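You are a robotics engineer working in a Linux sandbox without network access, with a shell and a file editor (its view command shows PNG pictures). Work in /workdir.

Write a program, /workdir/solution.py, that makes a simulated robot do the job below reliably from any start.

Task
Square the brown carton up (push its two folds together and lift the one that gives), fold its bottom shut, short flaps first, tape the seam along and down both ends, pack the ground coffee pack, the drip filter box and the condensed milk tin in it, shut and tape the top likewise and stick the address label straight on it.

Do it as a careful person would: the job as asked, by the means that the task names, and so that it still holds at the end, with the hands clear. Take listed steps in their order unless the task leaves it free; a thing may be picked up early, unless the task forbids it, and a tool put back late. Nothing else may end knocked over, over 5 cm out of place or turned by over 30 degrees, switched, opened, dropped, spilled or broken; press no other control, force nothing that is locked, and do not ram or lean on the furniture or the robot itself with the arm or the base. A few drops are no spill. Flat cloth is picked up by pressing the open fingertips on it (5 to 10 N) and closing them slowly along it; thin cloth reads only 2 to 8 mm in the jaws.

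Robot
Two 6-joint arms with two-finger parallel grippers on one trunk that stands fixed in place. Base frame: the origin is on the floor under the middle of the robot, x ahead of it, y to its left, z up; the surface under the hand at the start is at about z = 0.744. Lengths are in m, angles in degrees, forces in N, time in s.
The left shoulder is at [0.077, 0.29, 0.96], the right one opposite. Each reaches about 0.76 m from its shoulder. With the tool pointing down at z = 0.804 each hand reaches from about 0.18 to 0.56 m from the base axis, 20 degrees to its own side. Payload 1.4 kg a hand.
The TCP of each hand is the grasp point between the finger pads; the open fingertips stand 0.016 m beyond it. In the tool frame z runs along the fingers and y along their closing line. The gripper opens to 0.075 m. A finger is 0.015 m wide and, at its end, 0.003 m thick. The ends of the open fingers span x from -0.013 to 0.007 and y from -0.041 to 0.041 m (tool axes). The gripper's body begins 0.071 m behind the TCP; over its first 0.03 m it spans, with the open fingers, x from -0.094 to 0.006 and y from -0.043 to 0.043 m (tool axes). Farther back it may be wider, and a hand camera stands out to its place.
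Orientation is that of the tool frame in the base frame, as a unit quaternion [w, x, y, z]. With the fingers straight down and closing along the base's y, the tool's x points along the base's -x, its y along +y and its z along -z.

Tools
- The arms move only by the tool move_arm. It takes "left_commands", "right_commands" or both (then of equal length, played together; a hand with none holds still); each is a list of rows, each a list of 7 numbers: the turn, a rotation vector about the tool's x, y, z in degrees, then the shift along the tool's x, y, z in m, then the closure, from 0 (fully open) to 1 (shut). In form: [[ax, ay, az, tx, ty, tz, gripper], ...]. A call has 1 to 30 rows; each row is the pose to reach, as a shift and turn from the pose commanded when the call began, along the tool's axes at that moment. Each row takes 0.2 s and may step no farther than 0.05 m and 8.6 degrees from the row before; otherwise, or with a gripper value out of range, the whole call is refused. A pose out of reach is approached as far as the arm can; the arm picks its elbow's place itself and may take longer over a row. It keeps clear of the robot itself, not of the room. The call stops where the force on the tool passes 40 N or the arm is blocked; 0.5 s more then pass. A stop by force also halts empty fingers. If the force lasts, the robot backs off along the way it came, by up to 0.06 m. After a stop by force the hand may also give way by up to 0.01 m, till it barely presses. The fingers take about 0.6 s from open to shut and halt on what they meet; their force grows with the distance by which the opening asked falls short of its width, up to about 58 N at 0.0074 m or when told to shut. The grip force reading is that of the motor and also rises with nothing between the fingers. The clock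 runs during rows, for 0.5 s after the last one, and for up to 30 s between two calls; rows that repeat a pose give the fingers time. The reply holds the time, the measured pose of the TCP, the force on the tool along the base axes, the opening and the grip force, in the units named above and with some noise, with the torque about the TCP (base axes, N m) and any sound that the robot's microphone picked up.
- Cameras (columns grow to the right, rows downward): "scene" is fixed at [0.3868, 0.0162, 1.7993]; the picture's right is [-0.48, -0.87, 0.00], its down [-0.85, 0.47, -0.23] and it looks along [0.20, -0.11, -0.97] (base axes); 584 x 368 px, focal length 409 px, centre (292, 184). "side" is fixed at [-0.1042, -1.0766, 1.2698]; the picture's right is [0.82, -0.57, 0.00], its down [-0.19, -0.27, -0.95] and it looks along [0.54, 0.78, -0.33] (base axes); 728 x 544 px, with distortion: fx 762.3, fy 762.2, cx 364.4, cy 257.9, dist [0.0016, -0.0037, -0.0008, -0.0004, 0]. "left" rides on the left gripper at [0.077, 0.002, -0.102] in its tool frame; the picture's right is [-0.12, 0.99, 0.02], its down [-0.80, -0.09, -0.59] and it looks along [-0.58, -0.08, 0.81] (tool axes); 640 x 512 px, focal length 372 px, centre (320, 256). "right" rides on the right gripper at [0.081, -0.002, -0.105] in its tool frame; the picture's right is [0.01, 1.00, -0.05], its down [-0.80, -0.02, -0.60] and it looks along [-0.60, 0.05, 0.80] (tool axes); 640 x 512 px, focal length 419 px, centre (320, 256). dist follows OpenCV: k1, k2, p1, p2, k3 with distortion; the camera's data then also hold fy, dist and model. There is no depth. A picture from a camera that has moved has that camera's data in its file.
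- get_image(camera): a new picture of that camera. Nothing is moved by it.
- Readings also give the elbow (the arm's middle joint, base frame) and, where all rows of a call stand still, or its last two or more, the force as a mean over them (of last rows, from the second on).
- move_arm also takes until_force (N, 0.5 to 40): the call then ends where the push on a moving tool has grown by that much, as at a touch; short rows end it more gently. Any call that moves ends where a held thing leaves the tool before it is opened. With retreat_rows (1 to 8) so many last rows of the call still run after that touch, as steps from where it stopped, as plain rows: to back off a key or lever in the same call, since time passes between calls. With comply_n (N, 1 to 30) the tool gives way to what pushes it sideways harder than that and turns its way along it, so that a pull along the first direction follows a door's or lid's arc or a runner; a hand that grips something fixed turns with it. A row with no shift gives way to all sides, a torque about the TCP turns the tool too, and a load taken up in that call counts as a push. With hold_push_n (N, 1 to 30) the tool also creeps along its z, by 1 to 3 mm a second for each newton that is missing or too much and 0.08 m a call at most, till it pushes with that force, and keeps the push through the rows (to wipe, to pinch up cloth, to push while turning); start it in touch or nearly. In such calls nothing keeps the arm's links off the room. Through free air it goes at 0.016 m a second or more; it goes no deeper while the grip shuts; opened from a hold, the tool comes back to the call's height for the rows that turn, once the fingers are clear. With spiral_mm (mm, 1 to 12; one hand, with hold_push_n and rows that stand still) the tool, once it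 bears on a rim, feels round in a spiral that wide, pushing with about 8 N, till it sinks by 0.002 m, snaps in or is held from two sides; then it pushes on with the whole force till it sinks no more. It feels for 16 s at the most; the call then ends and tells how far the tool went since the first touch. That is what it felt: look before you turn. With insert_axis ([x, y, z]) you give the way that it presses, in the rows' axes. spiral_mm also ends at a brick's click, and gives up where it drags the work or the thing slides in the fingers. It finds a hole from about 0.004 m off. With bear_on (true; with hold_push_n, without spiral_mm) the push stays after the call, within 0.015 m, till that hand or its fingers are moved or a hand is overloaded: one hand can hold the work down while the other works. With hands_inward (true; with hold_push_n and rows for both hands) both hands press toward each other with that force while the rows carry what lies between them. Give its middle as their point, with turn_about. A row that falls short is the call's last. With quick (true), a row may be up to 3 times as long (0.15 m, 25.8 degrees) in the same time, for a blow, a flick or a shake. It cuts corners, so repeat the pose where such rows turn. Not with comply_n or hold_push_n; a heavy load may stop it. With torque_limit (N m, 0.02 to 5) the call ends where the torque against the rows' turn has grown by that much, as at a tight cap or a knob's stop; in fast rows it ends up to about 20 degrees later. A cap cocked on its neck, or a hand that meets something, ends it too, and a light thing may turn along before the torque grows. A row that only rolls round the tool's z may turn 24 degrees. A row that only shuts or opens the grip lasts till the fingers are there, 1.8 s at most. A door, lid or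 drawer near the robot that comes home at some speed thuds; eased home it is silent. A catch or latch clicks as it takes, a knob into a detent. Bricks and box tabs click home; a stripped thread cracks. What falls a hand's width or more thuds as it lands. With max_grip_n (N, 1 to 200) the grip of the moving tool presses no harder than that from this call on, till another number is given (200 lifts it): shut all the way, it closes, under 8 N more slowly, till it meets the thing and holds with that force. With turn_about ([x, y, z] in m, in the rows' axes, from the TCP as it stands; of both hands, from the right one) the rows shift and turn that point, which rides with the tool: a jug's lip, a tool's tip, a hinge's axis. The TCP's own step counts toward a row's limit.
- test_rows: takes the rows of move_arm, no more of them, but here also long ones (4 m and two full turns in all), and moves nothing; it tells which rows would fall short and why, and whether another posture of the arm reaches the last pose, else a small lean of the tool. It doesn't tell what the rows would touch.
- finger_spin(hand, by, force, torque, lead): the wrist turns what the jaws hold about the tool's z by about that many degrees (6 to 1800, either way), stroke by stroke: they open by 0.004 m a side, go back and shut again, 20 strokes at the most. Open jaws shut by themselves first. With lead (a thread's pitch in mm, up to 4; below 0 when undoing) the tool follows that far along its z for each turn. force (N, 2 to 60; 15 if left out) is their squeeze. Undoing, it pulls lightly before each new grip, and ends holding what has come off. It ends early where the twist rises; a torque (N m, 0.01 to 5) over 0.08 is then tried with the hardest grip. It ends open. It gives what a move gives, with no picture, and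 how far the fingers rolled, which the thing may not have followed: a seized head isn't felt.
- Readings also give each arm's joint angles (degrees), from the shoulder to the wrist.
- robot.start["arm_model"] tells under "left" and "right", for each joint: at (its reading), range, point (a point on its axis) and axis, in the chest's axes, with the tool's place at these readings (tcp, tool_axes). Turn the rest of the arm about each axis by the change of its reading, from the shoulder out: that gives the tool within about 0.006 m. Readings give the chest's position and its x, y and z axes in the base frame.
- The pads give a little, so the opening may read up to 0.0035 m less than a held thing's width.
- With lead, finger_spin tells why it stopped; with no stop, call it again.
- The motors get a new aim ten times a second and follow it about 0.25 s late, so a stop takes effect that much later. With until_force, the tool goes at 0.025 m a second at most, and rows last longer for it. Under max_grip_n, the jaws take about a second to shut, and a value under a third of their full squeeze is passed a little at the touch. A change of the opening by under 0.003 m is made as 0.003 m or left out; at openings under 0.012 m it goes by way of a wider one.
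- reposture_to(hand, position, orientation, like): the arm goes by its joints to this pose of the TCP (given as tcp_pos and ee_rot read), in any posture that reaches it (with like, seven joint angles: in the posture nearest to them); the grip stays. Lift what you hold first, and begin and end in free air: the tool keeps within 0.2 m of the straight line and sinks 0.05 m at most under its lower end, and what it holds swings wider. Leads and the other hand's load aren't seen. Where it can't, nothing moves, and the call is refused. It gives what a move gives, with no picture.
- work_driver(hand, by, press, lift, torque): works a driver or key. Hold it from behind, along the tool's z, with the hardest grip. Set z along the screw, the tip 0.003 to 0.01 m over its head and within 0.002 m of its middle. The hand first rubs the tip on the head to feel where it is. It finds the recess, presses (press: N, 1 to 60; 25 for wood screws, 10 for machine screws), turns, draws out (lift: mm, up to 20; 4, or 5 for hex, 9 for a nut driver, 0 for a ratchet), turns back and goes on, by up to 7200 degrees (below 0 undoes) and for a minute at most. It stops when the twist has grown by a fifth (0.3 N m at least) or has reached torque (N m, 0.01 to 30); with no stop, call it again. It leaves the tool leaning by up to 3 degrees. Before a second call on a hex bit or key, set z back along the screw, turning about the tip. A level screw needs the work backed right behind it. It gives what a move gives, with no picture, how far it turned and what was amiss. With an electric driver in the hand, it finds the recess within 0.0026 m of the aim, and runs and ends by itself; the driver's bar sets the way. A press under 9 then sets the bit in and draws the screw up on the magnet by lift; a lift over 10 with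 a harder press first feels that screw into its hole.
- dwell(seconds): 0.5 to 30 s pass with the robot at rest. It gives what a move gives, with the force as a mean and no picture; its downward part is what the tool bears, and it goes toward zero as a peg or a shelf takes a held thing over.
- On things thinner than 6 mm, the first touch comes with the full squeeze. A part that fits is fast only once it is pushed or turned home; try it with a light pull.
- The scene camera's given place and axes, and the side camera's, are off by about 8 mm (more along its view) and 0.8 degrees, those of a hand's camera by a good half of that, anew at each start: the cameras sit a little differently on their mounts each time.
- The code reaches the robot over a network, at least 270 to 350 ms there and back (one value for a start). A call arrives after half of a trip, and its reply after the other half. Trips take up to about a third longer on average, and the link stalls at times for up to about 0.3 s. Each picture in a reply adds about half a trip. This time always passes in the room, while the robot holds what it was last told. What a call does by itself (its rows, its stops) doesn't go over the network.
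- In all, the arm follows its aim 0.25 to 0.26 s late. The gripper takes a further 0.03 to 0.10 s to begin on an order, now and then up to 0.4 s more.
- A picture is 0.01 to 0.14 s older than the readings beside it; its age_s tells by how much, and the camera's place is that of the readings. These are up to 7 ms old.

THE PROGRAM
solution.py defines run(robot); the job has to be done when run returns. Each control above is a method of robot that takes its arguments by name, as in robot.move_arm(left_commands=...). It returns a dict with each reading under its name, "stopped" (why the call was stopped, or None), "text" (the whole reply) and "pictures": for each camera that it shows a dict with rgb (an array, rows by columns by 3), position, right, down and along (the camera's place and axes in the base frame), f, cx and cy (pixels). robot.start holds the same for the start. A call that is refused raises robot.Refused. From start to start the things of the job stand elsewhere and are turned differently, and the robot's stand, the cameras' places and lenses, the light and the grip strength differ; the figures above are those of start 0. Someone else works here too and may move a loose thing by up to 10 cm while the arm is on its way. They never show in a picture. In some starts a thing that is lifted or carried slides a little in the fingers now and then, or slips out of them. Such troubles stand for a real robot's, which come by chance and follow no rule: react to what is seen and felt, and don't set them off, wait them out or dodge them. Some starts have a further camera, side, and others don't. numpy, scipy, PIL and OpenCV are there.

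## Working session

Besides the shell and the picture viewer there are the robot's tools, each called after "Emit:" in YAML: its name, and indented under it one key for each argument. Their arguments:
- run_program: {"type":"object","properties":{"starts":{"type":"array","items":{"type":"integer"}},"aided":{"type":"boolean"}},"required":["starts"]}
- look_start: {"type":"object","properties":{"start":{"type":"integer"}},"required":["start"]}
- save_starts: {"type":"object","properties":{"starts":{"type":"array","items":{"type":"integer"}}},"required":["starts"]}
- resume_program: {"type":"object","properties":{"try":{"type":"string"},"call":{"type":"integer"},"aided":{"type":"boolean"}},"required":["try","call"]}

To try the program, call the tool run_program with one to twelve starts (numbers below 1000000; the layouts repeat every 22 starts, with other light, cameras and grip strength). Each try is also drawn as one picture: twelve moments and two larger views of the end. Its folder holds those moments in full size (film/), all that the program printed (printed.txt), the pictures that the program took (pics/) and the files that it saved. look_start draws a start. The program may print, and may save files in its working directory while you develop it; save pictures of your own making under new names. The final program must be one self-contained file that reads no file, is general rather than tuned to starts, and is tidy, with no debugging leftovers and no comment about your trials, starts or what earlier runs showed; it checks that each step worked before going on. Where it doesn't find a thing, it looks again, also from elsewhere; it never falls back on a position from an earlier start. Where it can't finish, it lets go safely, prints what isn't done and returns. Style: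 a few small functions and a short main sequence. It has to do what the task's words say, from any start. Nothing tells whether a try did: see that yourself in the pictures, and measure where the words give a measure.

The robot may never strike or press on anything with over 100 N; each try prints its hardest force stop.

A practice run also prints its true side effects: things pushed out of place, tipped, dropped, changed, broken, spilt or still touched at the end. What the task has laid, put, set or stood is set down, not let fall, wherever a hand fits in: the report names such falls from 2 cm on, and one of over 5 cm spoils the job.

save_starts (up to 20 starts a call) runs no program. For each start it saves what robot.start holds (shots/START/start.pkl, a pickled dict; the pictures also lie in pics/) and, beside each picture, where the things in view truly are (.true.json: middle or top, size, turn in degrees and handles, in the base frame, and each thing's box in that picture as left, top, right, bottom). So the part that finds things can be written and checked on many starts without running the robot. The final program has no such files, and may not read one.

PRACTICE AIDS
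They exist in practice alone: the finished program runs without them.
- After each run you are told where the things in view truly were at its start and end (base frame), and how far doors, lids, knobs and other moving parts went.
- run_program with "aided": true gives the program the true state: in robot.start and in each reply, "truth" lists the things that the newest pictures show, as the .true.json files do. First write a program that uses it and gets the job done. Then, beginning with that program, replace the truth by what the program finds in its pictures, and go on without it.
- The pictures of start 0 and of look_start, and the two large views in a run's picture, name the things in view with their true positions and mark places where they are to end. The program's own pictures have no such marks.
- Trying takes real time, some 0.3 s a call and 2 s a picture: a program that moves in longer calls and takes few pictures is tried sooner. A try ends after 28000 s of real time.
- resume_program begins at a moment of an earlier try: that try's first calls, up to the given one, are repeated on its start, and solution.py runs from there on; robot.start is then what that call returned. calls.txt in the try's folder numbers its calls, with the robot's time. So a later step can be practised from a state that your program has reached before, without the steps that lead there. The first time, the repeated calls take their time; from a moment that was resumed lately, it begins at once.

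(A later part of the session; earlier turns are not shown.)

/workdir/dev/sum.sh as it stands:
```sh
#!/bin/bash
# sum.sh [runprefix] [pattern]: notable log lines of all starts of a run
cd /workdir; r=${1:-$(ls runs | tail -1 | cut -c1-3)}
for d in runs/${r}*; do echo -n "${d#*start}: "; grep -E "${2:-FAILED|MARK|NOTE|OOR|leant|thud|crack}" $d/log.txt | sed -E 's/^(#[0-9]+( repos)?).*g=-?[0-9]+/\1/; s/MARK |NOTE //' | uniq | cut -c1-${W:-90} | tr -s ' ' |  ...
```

```bash
cd /workdir/dev && sed -i 's/^sol.Cell.look=.*/&\nsol.holds_shut=lambda c:True; sol.sight_roller=lambda c,h:c.right.go(rolling(c,h,END,TOP,0,15,off=.035)) or h/' dry2.py && OMP_NUM_THREADS=1 python3 dry2.py 8 13 10 9 2>&1 | tail -4 | cut -c1-400
```

```text
8 (18s) rest 500,-625,20 m0.56; flat 410,-160,-104 m0.25; drip:l660,175,60; [bottom: rq3-1@fold_short_flaps:1523 lq2-8@press_shut:1594]; grou:l460,-25,120; drip:l435,-50,20; cond:l435,-25,60
13 (20s) rest 150,-675,-30 m0.66; flat 410,-120,-104 m0.23; grou:l535,150,140; cond:l610,200,140; raising 0.24; [bottom: lq2-1@press_shut:1594]; grou:l360,-50,40; drip:l360,-50,20; cond:l360,-50,0
10 (23s) rest 600,-400,60 m0.16; flat 430,-40,-112 m0.38; [room: rq2-14@set_down:1105]; [tube: lq3-2@raise_walls:1391 lq2-5@square_up:1355]; [bottom: rq2-14@pick:1072]; grou:l360,-50,20; drip:l335,-50,0; cond:l335,-25,80; [top: rq2-14@fetch_gun:1737]; slide 460,-80,-100; [way: rq3-5@slide:1442 rq2-10@slide:1442]; [home: rq2-14@pick:1072]
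9 (21s) rest 550,-550,30 m0.59; flat 430,-160,-104 m0.48; [room: rq2-15@let_go:1094]; [bottom: lq2-2@press_shut:1594 rq3-4@pick:1072 rq2-14@pick:1072]; grou:l385,-50,60; [coffee: rq3-2@pick:1072]; drip:l385,-25,40; cond:l385,-50,0; [top: rq3-4@pick:1072 rq2-14@pick:1072]; slide 420,-100,-100; [way: rq3-4@slide:1442 rq2-4@slide:1442]; [home: rq2-13@pick:1072]
```

Emit:
run_program:
  starts: [46,50,56,57,58,62,52,54]
  aided: true

```text
start 46: the program ran to its end; ended at 1298 s after 653 calls; force stops 0; side effects: none; picture: runs/081_start46/film.png
truly, at the start (base frame, m): brown carton middle [0.457, -0.057, 0.737], turned -83.0 degrees; ground coffee pack middle [0.344, 0.247, 0.758], turned 87.0 degrees; brown carton inside top [0.413, -0.063, 0.814], turned -83.0 degrees; drip filter box middle [0.437, 0.111, 0.772], turned -14.0 degrees; condensed milk tin middle [0.489, 0.271, 0.764], turned -115.0 degrees; address label middle [0.594, 0.145, 0.81], turned -108.0 degrees; brown carton left bottom flap middle [0.369, -0.033, 0.744], turned to 0.0 degrees (shut 90.0, open 0.0); brown carton front bottom flap middle [0.369, -0.069, 0.737], turned to 0.0 degrees (shut 90.0, open 0.0); brown carton back bottom flap middle [0.388, -0.217, 0.746], turned to 0.0 degrees (shut 90.0, open 0.0); brown carton left wall middle [0.453, -0.022, 0.744], turned to 2.0 degrees (shut 90.0, open 0.0); brown carton right bottom flap middle [0.397, -0.252, 0.74], turned to -0.0 degrees (shut 90.0, open 0.0); brown carton back wall middle [0.476, -0.206, 0.746], turned to 178.0 degrees (shut 90.0, open 0.0); brown carton left top flap middle [0.537, -0.012, 0.744], turned to 0.0 degrees (shut 90.0, open 0.0); brown carton right wall middle [0.481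, -0.241, 0.74], turned to 2.0 degrees (shut 90.0, open 0.0); label feeder middle [0.619, 0.137, 0.773], turned -108.0 degrees; brown carton front top flap middle [0.545, -0.046, 0.737], turned to 0.0 degrees (shut 90.0, open 0.0)
truly, at the end (base frame, m): brown carton middle [0.504, -0.14, 0.788], turned -99.0 degrees; address label middle [0.462, -0.129, 0.84], turned 170.0 degrees; brown carton right top flap middle [0.417, -0.202, 0.835], turned to 89.8 degrees (shut 90.0, open 0.0); brown carton right wall middle [0.411, -0.24, 0.788], turned to 89.4 degrees (shut 90.0, open 0.0); brown carton back top flap middle [0.39, -0.124, 0.838], turned to 90.1 degrees (shut 90.0, open 0.0); brown carton left top flap middle [0.44, -0.056, 0.835], turned to 89.8 degrees (shut 90.0, open 0.0); brown carton back wall middle [0.352, -0.118, 0.788], turned to 90.6 degrees (shut 90.0, open 0.0); brown carton left wall middle [0.445, -0.019, 0.788], turned to 89.4 degrees (shut 90.0, open 0.0); brown carton front top flap middle [0.467, -0.134, 0.838], turned to 90.1 degrees (shut 90.0, open 0.0); red tape gun middle [0.511, -0.417, 0.764], turned 42.0 degrees
truly, parts that move: brown carton left bottom flap turns from 90 (shut) to 0 (open) degrees: 0 at the start, 0 to 99 on the way, 89.7 at the end; brown carton front bottom flap turns from 90 (shut) to 0 (open) degrees: 0 at the start, -1.5 to 90.3 on the way, 90 at the end; brown carton back bottom flap turns from 90 (shut) to 0 (open) degrees: 0 at the start, -11.4 to 90.3 on the way, 90 at the end; brown carton left wall turns from 90 (shut) to 0 (open) degrees: 2 at the start, 2 to 135 on the way, 89.4 at the end; brown carton right bottom flap turns from 90 (shut) to 0 (open) degrees: -0 at the start, -0 to 90.9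 on the way, 89.7 at the end; brown carton back wall turns from 90 (shut) to 0 (open) degrees: 178 at the start, 45 to 178 on the way, 90.6 at the end; brown carton left top flap turns from 90 (shut) to 0 (open) degrees: 0 at the start, -0.1 to 102 on the way, 89.8 at the end; brown carton right wall turns from 90 (shut) to 0 (open) degrees: 2 at the start, 2 to 135 on the way, 89.4 at the end

start 50: the program ran to its end; ended at 1325 s after 670 calls; force stops 0; side effects: none; picture: runs/081_start50/film.png
truly, at the start (base frame, m): brown carton middle [0.434, -0.053, 0.744], turned -111.0 degrees; ground coffee pack middle [0.393, 0.255, 0.764], turned -136.0 degrees; brown carton inside top [0.392, -0.037, 0.821], turned -111.0 degrees; drip filter box middle [0.435, 0.117, 0.777], turned -115.0 degrees; condensed milk tin middle [0.488, 0.223, 0.771], turned 74.0 degrees; address label middle [0.583, 0.144, 0.817], turned -93.0 degrees; brown carton back bottom flap middle [0.298, -0.162, 0.753], turned to 0.0 degrees (shut 90.0, open 0.0); brown carton front bottom flap middle [0.351, -0.022, 0.744], turned to 0.0 degrees (shut 90.0, open 0.0); brown carton right bottom flap middle [0.289, -0.196, 0.747], turned to -0.0 degrees (shut 90.0, open 0.0); brown carton left bottom flap middle [0.367, 0.01, 0.75], turned to 0.0 degrees (shut 90.0, open 0.0); brown carton back wall middle [0.381, -0.193, 0.753], turned to 178.0 degrees (shut 90.0, open 0.0); brown carton right wall middle [0.368, -0.226, 0.747], turned to 2.0 degrees (shut 90.0, open 0.0); brown carton left wall middle [0.447, -0.02, 0.75], turned to 2.0 degrees (shut 90.0, open 0.0); brown carton back top flap middle [0.464, -0.225, 0.753], turned to 0.0 degrees (shut 90.0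, open 0.0); brown carton front top flap middle [0.517, -0.085, 0.744], turned to 0.0 degrees (shut 90.0, open 0.0); brown carton right top flap middle [0.448, -0.256, 0.747], turned to -0.0 degrees (shut 90.0, open 0.0)
truly, at the end (base frame, m): brown carton middle [0.495, -0.126, 0.795], turned -67.0 degrees; address label middle [0.452, -0.143, 0.847], turned -160.0 degrees; brown carton back top flap middle [0.389, -0.171, 0.845], turned to 90.2 degrees (shut 90.0, open 0.0); brown carton right top flap middle [0.452, -0.224, 0.841], turned to 89.9 degrees (shut 90.0, open 0.0); brown carton back wall middle [0.353, -0.186, 0.795], turned to 90.3 degrees (shut 90.0, open 0.0); brown carton left top flap middle [0.396, -0.088, 0.841], turned to 89.9 degrees (shut 90.0, open 0.0); brown carton right wall middle [0.467, -0.259, 0.795], turned to 89.7 degrees (shut 90.0, open 0.0); red tape gun middle [0.431, -0.472, 0.771], turned 32.0 degrees; brown carton left wall middle [0.381, -0.053, 0.795], turned to 89.7 degrees (shut 90.0, open 0.0); brown carton front top flap middle [0.46, -0.141, 0.845], turned to 90.2 degrees (shut 90.0, open 0.0); brown carton back bottom flap middle [0.389, -0.171, 0.744], turned to 90.0 degrees (shut 90.0, open 0.0)
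truly, parts that move: brown carton back bottom flap turns from 90 (shut) to 0 (open) degrees: 0 at the start, -10.8 to 90.3 on the way, 90 at the end; brown carton front bottom flap turns from 90 (shut) to 0 (open) degrees: 0 at the start, -0.6 to 90.3 on the way, 90.2 at the end; brown carton right bottom flap turns from 90 (shut) to 0 (open) degrees: -0 at the start, -0 to 90 on the way, 89.7 at the end; brown carton left bottom flap turns from 90 (shut) to 0 (open) degrees: 0 at the start, 0 to 96.3 on the way, 89.7 at the end; brown carton back wall turns from 90 (shut) to 0 (open) degrees: 178 at the start, 45 to 178 on the way, 90.3 at the end; brown carton right wall turns from 90 (shut) to 0 (open) degrees: 2 at the start, 2 to 135 on the way, 89.7 at the end; brown carton left wall turns from 90 (shut) to 0 (open) degrees: 2 at the start, 2 to 135 on the way, 89.7 at the end; brown carton back top flap turns from 90 (shut) to 0 (open) degrees: 0 at the start, -5.7 to 90.3 on the way, 90.2 at the end

start 56: the program ran to its end; ended at 1730 s after 854 calls; force stops 0; side effects: none; picture: runs/081_start56/film.png
truly, at the start (base frame, m): ground coffee pack middle [0.596, 0.089, 0.759], turned 24.0 degrees; brown carton inside top [0.437, -0.129, 0.816], turned -129.0 degrees; drip filter box middle [0.512, 0.005, 0.77], turned -18.0 degrees; condensed milk tin middle [0.431, 0.05, 0.768], turned -125.0 degrees; address label middle [0.653, -0.032, 0.812], turned -117.0 degrees; brown carton back bottom flap middle [0.308, -0.218, 0.748], turned to 0.0 degrees (shut 90.0, open 0.0); brown carton right bottom flap middle [0.289, -0.247, 0.741], turned to -0.0 degrees (shut 90.0, open 0.0); brown carton back wall middle [0.377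, -0.274, 0.748], turned to 178.0 degrees (shut 90.0, open 0.0); brown carton right wall middle [0.354, -0.301, 0.741], turned to 2.0 degrees (shut 90.0, open 0.0); brown carton back top flap middle [0.446, -0.33, 0.748], turned to 0.0 degrees (shut 90.0, open 0.0); brown carton front bottom flap middle [0.403, -0.101, 0.739], turned to 0.0 degrees (shut 90.0, open 0.0); brown carton right top flap middle [0.42, -0.355, 0.741], turned to -0.0 degrees (shut 90.0, open 0.0); brown carton left bottom flap middle [0.428, -0.077, 0.745], turned to 0.0 degrees (shut 90.0, open 0.0); brown carton left wall middle [0.494, -0.13, 0.745], turned to 2.0 degrees (shut 90.0, open 0.0); red tape gun middle [0.214, -0.468, 0.766], turned 16.0 degrees; brown carton front top flap middle [0.54, -0.214, 0.739], turned to 0.0 degrees (shut 90.0, open 0.0)
truly, at the end (base frame, m): brown carton middle [0.486, -0.195, 0.789], turned -55.0 degrees; address label middle [0.653, -0.032, 0.812], turned -117.0 degrees; brown carton right top flap middle [0.467, -0.3, 0.836], turned to 90.0 degrees (shut 90.0, open 0.0); leaflet middle [0.577, -0.479, 0.87], turned -131.0 degrees; brown carton back top flap middle [0.393, -0.263, 0.84], turned to 90.3 degrees (shut 90.0, open 0.0); brown carton right wall middle [0.489, -0.331, 0.789], turned to 89.5 degrees (shut 90.0, open 0.0); brown carton front top flap middle [0.455, -0.217, 0.84], turned to 90.3 degrees (shut 90.0, open 0.0); brown carton back wall middle [0.362, -0.285, 0.789], turned to 90.5 degrees (shut 90.0, open 0.0); brown carton left top flap middle [0.382, -0.18, 0.836], turned to 90.0 degrees (shut 90.0, open 0.0); brown carton back bottom flap middle [0.393, -0.263, 0.739], turned to 90.0 degrees (shut 90.0, open 0.0); brown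 carton left wall middle [0.359, -0.149, 0.789], turned to 89.5 degrees (shut 90.0, open 0.0)
truly, parts that move: brown carton back bottom flap turns from 90 (shut) to 0 (open) degrees: 0 at the start, -11.3 to 90.1 on the way, 90 at the end; brown carton right bottom flap turns from 90 (shut) to 0 (open) degrees: -0 at the start, -0 to 90.6 on the way, 89.7 at the end; brown carton back wall turns from 90 (shut) to 0 (open) degrees: 178 at the start, 45 to 178 on the way, 90.5 at the end; brown carton right wall turns from 90 (shut) to 0 (open) degrees: 2 at the start, 2 to 135 on the way, 89.5 at the end; brown carton back top flap turns from 90 (shut) to 0 (open) degrees: 0 at the start, -3.5 to 90.3 on the way, 90.3 at the end; brown carton front bottom flap turns from 90 (shut) to 0 (open) degrees: 0 at the start, -1.3 to 90.3 on the way, 90.1 at the end; brown carton right top flap turns from 90 (shut) to 0 (open) degrees: -0 at the start, -0 to 92 on the way, 90 at the end; brown carton left bottom flap turns from 90 (shut) to 0 (open) degrees: 0 at the start, 0 to 97.6 on the way, 89.7 at the end
FAILED the tape has gaps

start 57: the program ran to its end; ended at 450 s after 233 calls; force stops 0; side effects: none; picture: runs/081_start57/film.png
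truly, at the start (base frame, m): brown carton middle [0.291, -0.195, 0.737], turned -116.0 degrees; ground coffee pack middle [0.36, -0.034, 0.755], turned -65.0 degrees; brown carton inside top [0.251, -0.175, 0.814], turned -116.0 degrees; drip filter box middle [0.635, 0.054, 0.769], turned 20.0 degrees; condensed milk tin middle [0.455, 0.061, 0.765], turned 61.0 degrees; address label middle [0.618, -0.157, 0.811], turned -129.0 degrees; brown carton left bottom flap middle [0.231, -0.126, 0.744], turned to 0.0 degrees (shut 90.0, open 0.0); brown carton left wall middle [0.307, -0.163, 0.744], turned to 2.0 degrees (shut 90.0, open 0.0); brown carton front bottom flap middle [0.212, -0.155, 0.737], turned to 0.0 degrees (shut 90.0, open 0.0); brown carton front top flap middle [0.371, -0.234, 0.737], turned to 0.0 degrees (shut 90.0, open 0.0); brown carton left top flap middle [0.383, -0.201, 0.744], turned to 0.0 degrees (shut 90.0, open 0.0); brown carton back wall middle [0.225, -0.329, 0.747], turned to 178.0 degrees (shut 90.0, open 0.0); brown carton back top flap middle [0.304, -0.369, 0.747], turned to 0.0 degrees (shut 90.0, open 0.0); brown carton back bottom flap middle [0.145, -0.29, 0.747], turned to 0.0 degrees (shut 90.0, open 0.0); leaflet middle [0.518, -0.542, 0.868], turned -130.0 degrees; label feeder middle [0.638, -0.173, 0.773], turned -129.0 degrees
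truly, at the end (base frame, m): brown carton middle [0.291, -0.195, 0.737], turned -116.0 degrees; ground coffee pack middle [0.525, 0.163, 0.755], turned -18.0 degrees; brown carton inside top [0.251, -0.175, 0.814], turned -116.0 degrees; drip filter box middle [0.635, 0.054, 0.769], turned 20.0 degrees; condensed milk tin middle [0.625, 0.161, 0.765], turned -146.0 degrees; address label middle [0.618, -0.157, 0.811], turned -129.0 degrees; brown carton left wall middle [0.307, -0.163, 0.744], turned to 2.0 degrees (shut 90.0, open 0.0); brown carton left bottom flap middle [0.231, -0.126, 0.744], turned to 0.0 degrees (shut 90.0, open 0.0); brown carton left top flap middle [0.383, -0.201, 0.744], turned to 0.0 degrees (shut 90.0, open 0.0); brown carton front bottom flap middle [0.212, -0.155, 0.737], turned to 0.0 degrees (shut 90.0, open 0.0); brown carton back wall middle [0.225, -0.329, 0.747], turned to 178.0 degrees (shut 90.0, open 0.0); brown carton front top flap middle [0.371, -0.234, 0.737], turned to 0.0 degrees (shut 90.0, open 0.0); brown carton back bottom flap middle [0.145, -0.29, 0.747], turned to 0.0 degrees (shut 90.0, open 0.0); brown carton back top flap middle [0.304, -0.369, 0.747], turned to 0.0 degrees (shut 90.0, open 0.0)
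truly, parts that move: brown carton left bottom flap turns from 90 (shut) to 0 (open) degrees: 0 at the start, 0 to 0 on the way, 0 at the end; brown carton left wall turns from 90 (shut) to 0 (open) degrees: 2 at the start, 2 to 2 on the way, 2 at the end; brown carton front bottom flap turns from 90 (shut) to 0 (open) degrees: 0 at the start, 0 to 0 on the way, 0 at the end; brown carton front top flap turns from 90 (shut) to 0 (open) degrees: 0 at the start, 0 to 0 on the way, 0 at the end; brown carton left top flap turns from 90 (shut) to 0 (open) degrees: 0 at the start, 0 to 0 on the way, 0 at the end; brown carton back wall turns from 90 (shut) to 0 (open) degrees: 178 at the start, 178 to 178 on the way, 178 at the end; brown carton back top flap turns from 90 (shut) to 0 (open) degrees: 0 at the start, 0 to 0 on the way, 0 at the end; brown carton back bottom flap turns from 90 (shut) to 0 (open) degrees: 0 at the start, 0 to 0 on the way, 0 at the end
FAILED a pose was out of reach

start 58: the program ran to its end; ended at 1468 s after 735 calls; force stops 0; side effects: none; picture: runs/081_start58/film.png
truly, at the start (base frame, m): brown carton middle [0.474, -0.182, 0.734], turned -99.0 degrees; ground coffee pack middle [0.47, 0.109, 0.754], turned 81.0 degrees; brown carton inside top [0.43, -0.175, 0.811], turned -99.0 degrees; drip filter box middle [0.556, 0.037, 0.769], turned -172.0 degrees; condensed milk tin middle [0.577, 0.234, 0.762], turned -134.0 degrees; address label middle [0.71, 0.072, 0.808], turned -97.0 degrees; brown carton left bottom flap middle [0.396, -0.134, 0.741], turned to 0.0 degrees (shut 90.0, open 0.0); brown carton front bottom flap middle [0.386, -0.168, 0.734], turned to 0.0 degrees (shut 90.0, open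 0.0); brown carton left wall middle [0.479, -0.147, 0.741], turned to 2.0 degrees (shut 90.0, open 0.0); brown carton back bottom flap middle [0.363, -0.316, 0.743], turned to 0.0 degrees (shut 90.0, open 0.0); brown carton right bottom flap middle [0.361, -0.352, 0.737], turned to -0.0 degrees (shut 90.0, open 0.0); brown carton back wall middle [0.451, -0.33, 0.743], turned to 178.0 degrees (shut 90.0, open 0.0); brown carton left top flap middle [0.563, -0.161, 0.741], turned to 0.0 degrees (shut 90.0, open 0.0); brown carton front top flap middle [0.562, -0.196, 0.734], turned to 0.0 degrees (shut 90.0, open 0.0); brown carton right wall middle [0.445, -0.365, 0.737], turned to 2.0 degrees (shut 90.0, open 0.0); brown carton back top flap middle [0.538, -0.344, 0.743], turned to 0.0 degrees (shut 90.0, open 0.0)
truly, at the end (base frame, m): brown carton middle [0.515, -0.194, 0.785], turned -79.0 degrees; address label middle [0.471, -0.197, 0.837], turned -170.0 degrees; brown carton back top flap middle [0.402, -0.217, 0.835], turned to 90.2 degrees (shut 90.0, open 0.0); brown carton right top flap middle [0.453, -0.281, 0.832], turned to 89.9 degrees (shut 90.0, open 0.0); brown carton back wall middle [0.364, -0.224, 0.785], turned to 90.6 degrees (shut 90.0, open 0.0); brown carton right wall middle [0.461, -0.319, 0.785], turned to 89.4 degrees (shut 90.0, open 0.0); brown carton front top flap middle [0.477, -0.201, 0.835], turned to 90.2 degrees (shut 90.0, open 0.0); brown carton left top flap middle [0.426, -0.136, 0.832], turned to 89.9 degrees (shut 90.0, open 0.0); brown carton back bottom flap middle [0.402, -0.217, 0.734], turned to 90.0 degrees (shut 90.0, open 0.0); brown carton left wall middle [0.418, -0.099, 0.785], turned to 89.4 degrees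 (shut 90.0, open 0.0)
truly, parts that move: brown carton left bottom flap turns from 90 (shut) to 0 (open) degrees: 0 at the start, 0 to 99.7 on the way, 89.7 at the end; brown carton front bottom flap turns from 90 (shut) to 0 (open) degrees: 0 at the start, -1.4 to 90.3 on the way, 90 at the end; brown carton left wall turns from 90 (shut) to 0 (open) degrees: 2 at the start, 2 to 135 on the way, 89.4 at the end; brown carton back bottom flap turns from 90 (shut) to 0 (open) degrees: 0 at the start, -11.1 to 90.3 on the way, 90 at the end; brown carton right bottom flap turns from 90 (shut) to 0 (open) degrees: -0 at the start, -0 to 90.4 on the way, 89.7 at the end; brown carton back wall turns from 90 (shut) to 0 (open) degrees: 178 at the start, 45 to 178 on the way, 90.6 at the end; brown carton left top flap turns from 90 (shut) to 0 (open) degrees: 0 at the start, -1.5 to 93.9 on the way, 89.9 at the end; brown carton front top flap turns from 90 (shut) to 0 (open) degrees: 0 at the start, -11.9 to 90.2 on the way, 90.2 at the end

start 62: the program ran to its end; ended at 1228 s after 637 calls; force stops 0; side effects: none; picture: runs/081_start62/film.png
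truly, at the start (base frame, m): brown carton middle [0.459, -0.114, 0.733], turned -81.0 degrees; ground coffee pack middle [0.484, 0.262, 0.752], turned 146.0 degrees; brown carton inside top [0.415, -0.121, 0.809], turned -81.0 degrees; drip filter box middle [0.456, 0.131, 0.763], turned -86.0 degrees; condensed milk tin middle [0.604, 0.228, 0.758], turned -127.0 degrees; address label middle [0.674, 0.119, 0.806], turned -95.0 degrees; brown carton left bottom flap middle [0.37, -0.092, 0.739], turned to 0.0 degrees (shut 90.0, open 0.0); brown carton front bottom flap middle [0.371, -0.128, 0.733], turned to 0.0 degrees (shut 90.0, open 0.0); brown carton left wall middle [0.454, -0.079, 0.739], turned to 2.0 degrees (shut 90.0, open 0.0); brown carton back bottom flap middle [0.394, -0.276, 0.742], turned to 0.0 degrees (shut 90.0, open 0.0); brown carton right bottom flap middle [0.403, -0.31, 0.735], turned to -0.0 degrees (shut 90.0, open 0.0); brown carton back wall middle [0.482, -0.262, 0.742], turned to 178.0 degrees (shut 90.0, open 0.0); brown carton left top flap middle [0.538, -0.067, 0.739], turned to 0.0 degrees (shut 90.0, open 0.0); brown carton right wall middle [0.487, -0.297, 0.735], turned to 2.0 degrees (shut 90.0, open 0.0); brown carton front top flap middle [0.547, -0.101, 0.733], turned to 0.0 degrees (shut 90.0, open 0.0); brown carton back top flap middle [0.569, -0.249, 0.742], turned to 0.0 degrees (shut 90.0, open 0.0)
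truly, at the end (base frame, m): brown carton middle [0.506, -0.206, 0.783], turned -50.0 degrees; address label middle [0.475, -0.231, 0.836], turned -141.0 degrees; brown carton back top flap middle [0.419, -0.281, 0.834], turned to 90.1 degrees (shut 90.0, open 0.0); brown carton back wall middle [0.389, -0.306, 0.783], turned to 90.6 degrees (shut 90.0, open 0.0); brown carton left top flap middle [0.401, -0.199, 0.83], turned to 89.8 degrees (shut 90.0, open 0.0); brown carton right top flap middle [0.495, -0.313, 0.83], turned to 89.8 degrees (shut 90.0, open 0.0); brown carton front top flap middle [0.477, -0.231, 0.834], turned to 89.9 degrees (shut 90.0, open 0.0); brown carton left wall middle [0.376, -0.17, 0.783], turned to 89.4 degrees (shut 90.0, open 0.0); brown carton back bottom flap middle [0.419, -0.281, 0.733], turned to 90.0 degrees (shut 90.0, open 0.0); brown carton right wall middle [0.52, -0.342, 0.783], turned to 89.4 degrees (shut 90.0, open 0.0)
truly, parts that move: brown carton left bottom flap turns from 90 (shut) to 0 (open) degrees: 0 at the start, 0 to 97.2 on the way, 89.7 at the end; brown carton front bottom flap turns from 90 (shut) to 0 (open) degrees: 0 at the start, -1 to 90.3 on the way, 90.2 at the end; brown carton left wall turns from 90 (shut) to 0 (open) degrees: 2 at the start, 2 to 135 on the way, 89.4 at the end; brown carton back bottom flap turns from 90 (shut) to 0 (open) degrees: 0 at the start, -11.4 to 90.2 on the way, 90 at the end; brown carton right bottom flap turns from 90 (shut) to 0 (open) degrees: -0 at the start, -0 to 91.7 on the way, 89.7 at the end; brown carton back wall turns from 90 (shut) to 0 (open) degrees: 178 at the start, 45 to 178 on the way, 90.6 at the end; brown carton left top flap turns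 from 90 (shut) to 0 (open) degrees: 0 at the start, -1.5 to 96.4 on the way, 89.8 at the end; brown carton right wall turns from 90 (shut) to 0 (open) degrees: 2 at the start, 2 to 135 on the way, 89.4 at the end

start 52: the program ran to its end; ended at 1291 s after 680 calls; force stops 0; side effects: none; picture: runs/081_start52/film.png
truly, at the start (base frame, m): brown carton middle [0.494, -0.217, 0.743], turned -44.0 degrees; ground coffee pack middle [0.449, 0.185, 0.764], turned 105.0 degrees; brown carton inside top [0.463, -0.249, 0.819], turned -44.0 degrees; drip filter box middle [0.461, 0.002, 0.776], turned 32.0 degrees; condensed milk tin middle [0.573, 0.234, 0.772], turned 58.0 degrees; address label middle [0.608, 0.057, 0.816], turned -123.0 degrees; brown carton left bottom flap middle [0.41, -0.254, 0.749], turned to 0.0 degrees (shut 90.0, open 0.0); brown carton front bottom flap middle [0.433, -0.281, 0.743], turned to 0.0 degrees (shut 90.0, open 0.0); brown carton left wall middle [0.469, -0.193, 0.749], turned to 2.0 degrees (shut 90.0, open 0.0); brown carton left top flap middle [0.528, -0.132, 0.749], turned to 0.0 degrees (shut 90.0, open 0.0); brown carton front top flap middle [0.556, -0.153, 0.743], turned to 0.0 degrees (shut 90.0, open 0.0); brown carton back bottom flap middle [0.541, -0.385, 0.752], turned to 0.0 degrees (shut 90.0, open 0.0); brown carton back wall middle [0.602, -0.321, 0.752], turned to 178.0 degrees (shut 90.0, open 0.0); brown carton right bottom flap middle [0.569, -0.407, 0.745], turned to -0.0 degrees (shut 90.0, open 0.0); brown carton right wall middle [0.628, -0.346, 0.745], turned to 2.0 degrees (shut 90.0, open 0.0); brown carton back top flap middle [0.664, -0.257, 0.752], turned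 to 0.0 degrees (shut 90.0, open 0.0)
truly, at the end (base frame, m): brown carton middle [0.504, -0.2, 0.793], turned -50.0 degrees; address label middle [0.466, -0.227, 0.846], turned -140.0 degrees; brown carton back top flap middle [0.416, -0.275, 0.844], turned to 90.1 degrees (shut 90.0, open 0.0); brown carton back wall middle [0.386, -0.299, 0.793], turned to 90.3 degrees (shut 90.0, open 0.0); brown carton left top flap middle [0.398, -0.193, 0.84], turned to 89.8 degrees (shut 90.0, open 0.0); brown carton right top flap middle [0.492, -0.306, 0.84], turned to 89.8 degrees (shut 90.0, open 0.0); brown carton front top flap middle [0.475, -0.225, 0.844], turned to 89.9 degrees (shut 90.0, open 0.0); brown carton left wall middle [0.373, -0.164, 0.793], turned to 89.7 degrees (shut 90.0, open 0.0); brown carton back bottom flap middle [0.416, -0.275, 0.743], turned to 90.0 degrees (shut 90.0, open 0.0); brown carton right wall middle [0.517, -0.336, 0.793], turned to 89.7 degrees (shut 90.0, open 0.0)
truly, parts that move: brown carton left bottom flap turns from 90 (shut) to 0 (open) degrees: 0 at the start, 0 to 95.6 on the way, 89.7 at the end; brown carton front bottom flap turns from 90 (shut) to 0 (open) degrees: 0 at the start, -1 to 90.3 on the way, 90 at the end; brown carton left wall turns from 90 (shut) to 0 (open) degrees: 2 at the start, 2 to 135 on the way, 89.7 at the end; brown carton left top flap turns from 90 (shut) to 0 (open) degrees: 0 at the start, 0 to 94.2 on the way, 89.8 at the end; brown carton front top flap turns from 90 (shut) to 0 (open) degrees: 0 at the start, -12.8 to 89.9 on the way, 89.9 at the end; brown carton back bottom flap turns from 90 (shut) to 0 (open) degrees: 0 at the start, -12.2 to 90.2 on the way, 90 at the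 end; brown carton back wall turns from 90 (shut) to 0 (open) degrees: 178 at the start, 45 to 178 on the way, 90.3 at the end; brown carton right bottom flap turns from 90 (shut) to 0 (open) degrees: -0 at the start, -0 to 91.9 on the way, 89.7 at the end

start 54: the program ran to its end; ended at 1433 s after 706 calls; force stops 0; side effects: none; picture: runs/081_start54/film.png
truly, at the start (base frame, m): brown carton middle [0.413, 0.036, 0.738], turned -72.0 degrees; ground coffee pack middle [0.295, 0.343, 0.756], turned 103.0 degrees; brown carton inside top [0.371, 0.023, 0.814], turned -72.0 degrees; drip filter box middle [0.357, 0.188, 0.767], turned 4.0 degrees; condensed milk tin middle [0.413, 0.403, 0.763], turned 115.0 degrees; address label middle [0.564, 0.277, 0.811], turned -87.0 degrees; brown carton left bottom flap middle [0.322, 0.044, 0.744], turned to 0.0 degrees (shut 90.0, open 0.0); brown carton front bottom flap middle [0.328, 0.009, 0.738], turned to 0.0 degrees (shut 90.0, open 0.0); brown carton left wall middle [0.403, 0.07, 0.744], turned to 2.0 degrees (shut 90.0, open 0.0); brown carton back bottom flap middle [0.374, -0.134, 0.747], turned to 0.0 degrees (shut 90.0, open 0.0); brown carton right bottom flap middle [0.388, -0.166, 0.74], turned to -0.0 degrees (shut 90.0, open 0.0); brown carton back wall middle [0.459, -0.107, 0.747], turned to 178.0 degrees (shut 90.0, open 0.0); brown carton left top flap middle [0.483, 0.095, 0.744], turned to 0.0 degrees (shut 90.0, open 0.0); brown carton right wall middle [0.469, -0.14, 0.74], turned to 2.0 degrees (shut 90.0, open 0.0); brown carton front top flap middle [0.498, 0.063, 0.738], turned to 0.0 degrees (shut 90.0, open 0.0); brown carton back top flap middle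 [0.543, -0.08, 0.747], turned to 0.0 degrees (shut 90.0, open 0.0)
truly, at the end (base frame, m): brown carton middle [0.515, -0.092, 0.788], turned -100.0 degrees; address label middle [0.471, -0.086, 0.841], turned 168.0 degrees; brown carton right top flap middle [0.426, -0.151, 0.835], turned to 89.9 degrees (shut 90.0, open 0.0); brown carton left top flap middle [0.453, -0.007, 0.835], turned to 89.9 degrees (shut 90.0, open 0.0); brown carton back top flap middle [0.401, -0.073, 0.839], turned to 90.2 degrees (shut 90.0, open 0.0); brown carton right wall middle [0.42, -0.189, 0.788], turned to 89.4 degrees (shut 90.0, open 0.0); brown carton back wall middle [0.364, -0.066, 0.788], turned to 90.6 degrees (shut 90.0, open 0.0); brown carton left wall middle [0.459, 0.031, 0.788], turned to 89.4 degrees (shut 90.0, open 0.0); red tape gun middle [0.479, -0.345, 0.765], turned -8.0 degrees; brown carton front top flap middle [0.478, -0.085, 0.839], turned to 90.2 degrees (shut 90.0, open 0.0); brown carton back bottom flap middle [0.401, -0.073, 0.738], turned to 90.0 degrees (shut 90.0, open 0.0)
truly, parts that move: brown carton left bottom flap turns from 90 (shut) to 0 (open) degrees: 0 at the start, 0 to 98.1 on the way, 89.7 at the end; brown carton front bottom flap turns from 90 (shut) to 0 (open) degrees: 0 at the start, -1.4 to 90.3 on the way, 90 at the end; brown carton left wall turns from 90 (shut) to 0 (open) degrees: 2 at the start, 2 to 135 on the way, 89.4 at the end; brown carton back bottom flap turns from 90 (shut) to 0 (open) degrees: 0 at the start, -11.7 to 90.3 on the way, 90 at the end; brown carton right bottom flap turns from 90 (shut) to 0 (open) degrees: -0 at the start, -0 to 90 on the way, 89.7 at the end; brown carton back wall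 turns from 90 (shut) to 0 (open) degrees: 178 at the start, 45 to 178 on the way, 90.6 at the end; brown carton left top flap turns from 90 (shut) to 0 (open) degrees: 0 at the start, 0 to 97.5 on the way, 89.9 at the end; brown carton right wall turns from 90 (shut) to 0 (open) degrees: 2 at the start, 2 to 135 on the way, 89.4 at the end
```

```bash
cd /workdir && W=70 dev/sum.sh 081 'FAILED|MARK (tube|bottom|upright|tin|top|home)|NOTE (span|STOP|press)|OOR|leant|thud|crack'; cd dev; python3 ro.py '081*' | sed 's/ ln[0-9]*//g; s/ w[0-9]*//g'
```

```text
46:  span 0.354;tube 138; press [-33. 7. -5.];bottom 273;upright 308; STOPPED pack the drip filter box has been moved;tin 464; press [-31. 6. -5.];top 580;home 653;
50:  span 0.35;tube 136; press [-34. 9. -6.];bottom 269;upright 304; STOPPED pack the ground coffee pack has been moved; STOPPED pack stopped in row 5 (left hand): the held thing left the t;tin 482; press [-35. 6. -7.];top 599;home 670;
52:  STOPPED clear_away stopped in row 5 (left hand): the held thing left; span 0.352;tube 181; press [-34. 9. -5.];bottom 316;upright 350;tin 497; press [-36. 10. -4.];top 615;home 680;
54:  span 0.35;tube 141; press [-34. 10. -4.]; STOPPED shut_and_tape the tape has gaps; press [-37. 0. -5.];bottom 338;upright 375;tin 516; press [-32. 6. -4.];top 633;home 706;
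56:  span 0.351;tube 208; press [-33. 7. -5.];bottom 342; STOPPED stand_up the fingers missed the flap;upright 399;tin 544; press [-32. 10. -5.]; STOPPED shut_and_tape the tape has gaps; press [-47. -0. -10.]; STOPPED shut_and_tape the tape has gaps; press [-47. 3. -8.]; STOPPED shut_and_tape the tape has gaps; press [-47. 3. -8.]; STOPPED shut_and_tape the tape has gaps;FAILED the tape has gaps;
57: #147 right OOR: row 20 (row 20: the arm would meet the robot's body; s; STOPPED drag_flat a pose was out of reach;#160 right OOR: row 20 (row 20: the arm would meet the robot's body; s; STOPPED drag_flat a pose was out of reach;#173 right OOR: row 19 (row 19: the arm would meet the robot's body; s; STOPPED drag_flat a pose was out of reach;#186 right OOR: row 19 (row 19: the arm would meet the robot's body; s; STOPPED drag_flat a pose was out of reach;#199 right OOR: row 19 (row 19: the arm would meet the robot's body; s; STOPPED drag_flat a pose was out of reach;#212 right OOR: row 19 (row 19: the arm would meet the robot's body; s; STOPPED drag_flat a pose was out of reach;#225 right OOR: row 19 (row 19: the arm would meet the robot's body; s; STOPPED drag_flat a pose was out of reach;FAILED a pose was out of reach;
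58:  STOPPED bring_gun the gun has been moved; span 0.354;tube 170; press [-32. 10. -5.]; STOPPED shut_and_tape the tape has gaps; press [-50. 2. -9.];bottom 367;upright 401;tin 544; press [-41. 7. -6.];top 660;home 735;
62:  span 0.351;tube 139; press [-33. 8. -4.];bottom 276;upright 312;tin 456; press [-35. 3. -4.];top 573;home 637;
081:46 i 128,-2,-64 cant-0 | j 36,-2,14 cant-0 | l -100,-13,13 cant-1 | n -128,-6,-66 cant-2 | ###############
       i 127,-2,-65 cant1 | j 37,-1,14 cant1 | l -96,-6,14 cant-0 | n -127,2,-70 cant1 | ###############
      
081:50 i 128,2,-62 cant-0 | j 32,1,15 cant-1 | l -97,-10,14 cant-2 | n -129,-6,-65 cant-1 | ###############
       i 127,1,-65 cant1 | j 31,1,14 cant1 | l -98,-8,13 cant-1 | n -128,4,-73 cant1 | ###############
      
081:52 i 128,4,-63 cant1 | j 39,3,14 cant1 | l -95,-9,14 cant0 | n -128,1,-62 cant-1 | ###############
       i 125,0,-65 cant1 | j 34,-2,15 cant1 | l -100,-2,14 cant1 | n -128,6,-69 cant2 | ###############
      
081:54 i 128,21,-63 cant4 | j 30,23,15 cant5 | l -97,12,13 cant7 | n -129,18,-65 cant5 | .............#.
       i 128,7,-65 cant2 | j 27,7,15 cant2 | l -95,-5,14 cant1 | n -128,4,-69 cant1 | ###############
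       i 128,6,-60 cant1 | j 21,2,15 cant1 | l -100,-7,14 cant0 | n -129,5,-71 cant1 | ###############
      
081:56 i 128,3,-65 cant2 | j 34,3,15 cant2 | l -100,-8,13 cant1 | n -128,2,-69 cant1 | ###############
       i 127,-10,-66 cant-1 | j 31,-12,15 cant-1 | l -98,-17,14 cant-2 | n -128,-5,-72 cant-0 | ###########..##
       i 126,-14,-64 cant-2 | j 33,-12,15 cant-2 | l -100,-21,14 cant-3 | n -128,-9,-72 cant-1 | ############.##
       i 128,-16,-64 cant-2 | j 30,-15,15 cant-2 | l -99,-25,15 cant-4 | n -129,-11,-72 cant-2 | ###########..##
       i 127,-14,-63 cant-2 | j 28,-14,15 cant-2 | l -100,-21,14 cant-3 | n -129,-9,-75 cant-2 | ############.##
      
081:58 i 127,1,-63 cant0 | j 32,0,14 cant0 | l -98,-16,14 cant-1 | n -127,-7,-68 cant0 | ###########..##
       i 127,11,-63 cant4 | j 33,7,14 cant3 | l -99,-5,14 cant2 | n -127,3,-71 cant1 | ###############
       i 129,4,-68 cant1 | j 30,6,15 cant2 | l -98,-8,13 cant1 | n -129,3,-76 cant2 | ###############
      
081:62 i 128,-5,-66 cant0 | j 31,0,15 cant0 | l -98,-12,14 cant-1 | n -128,1,-61 cant-0 | ###############
       i 127,2,-67 cant2 | j 33,1,15 cant2 | l -97,-7,14 cant1 | n -128,3,-71 cant2 | ###############
      
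```

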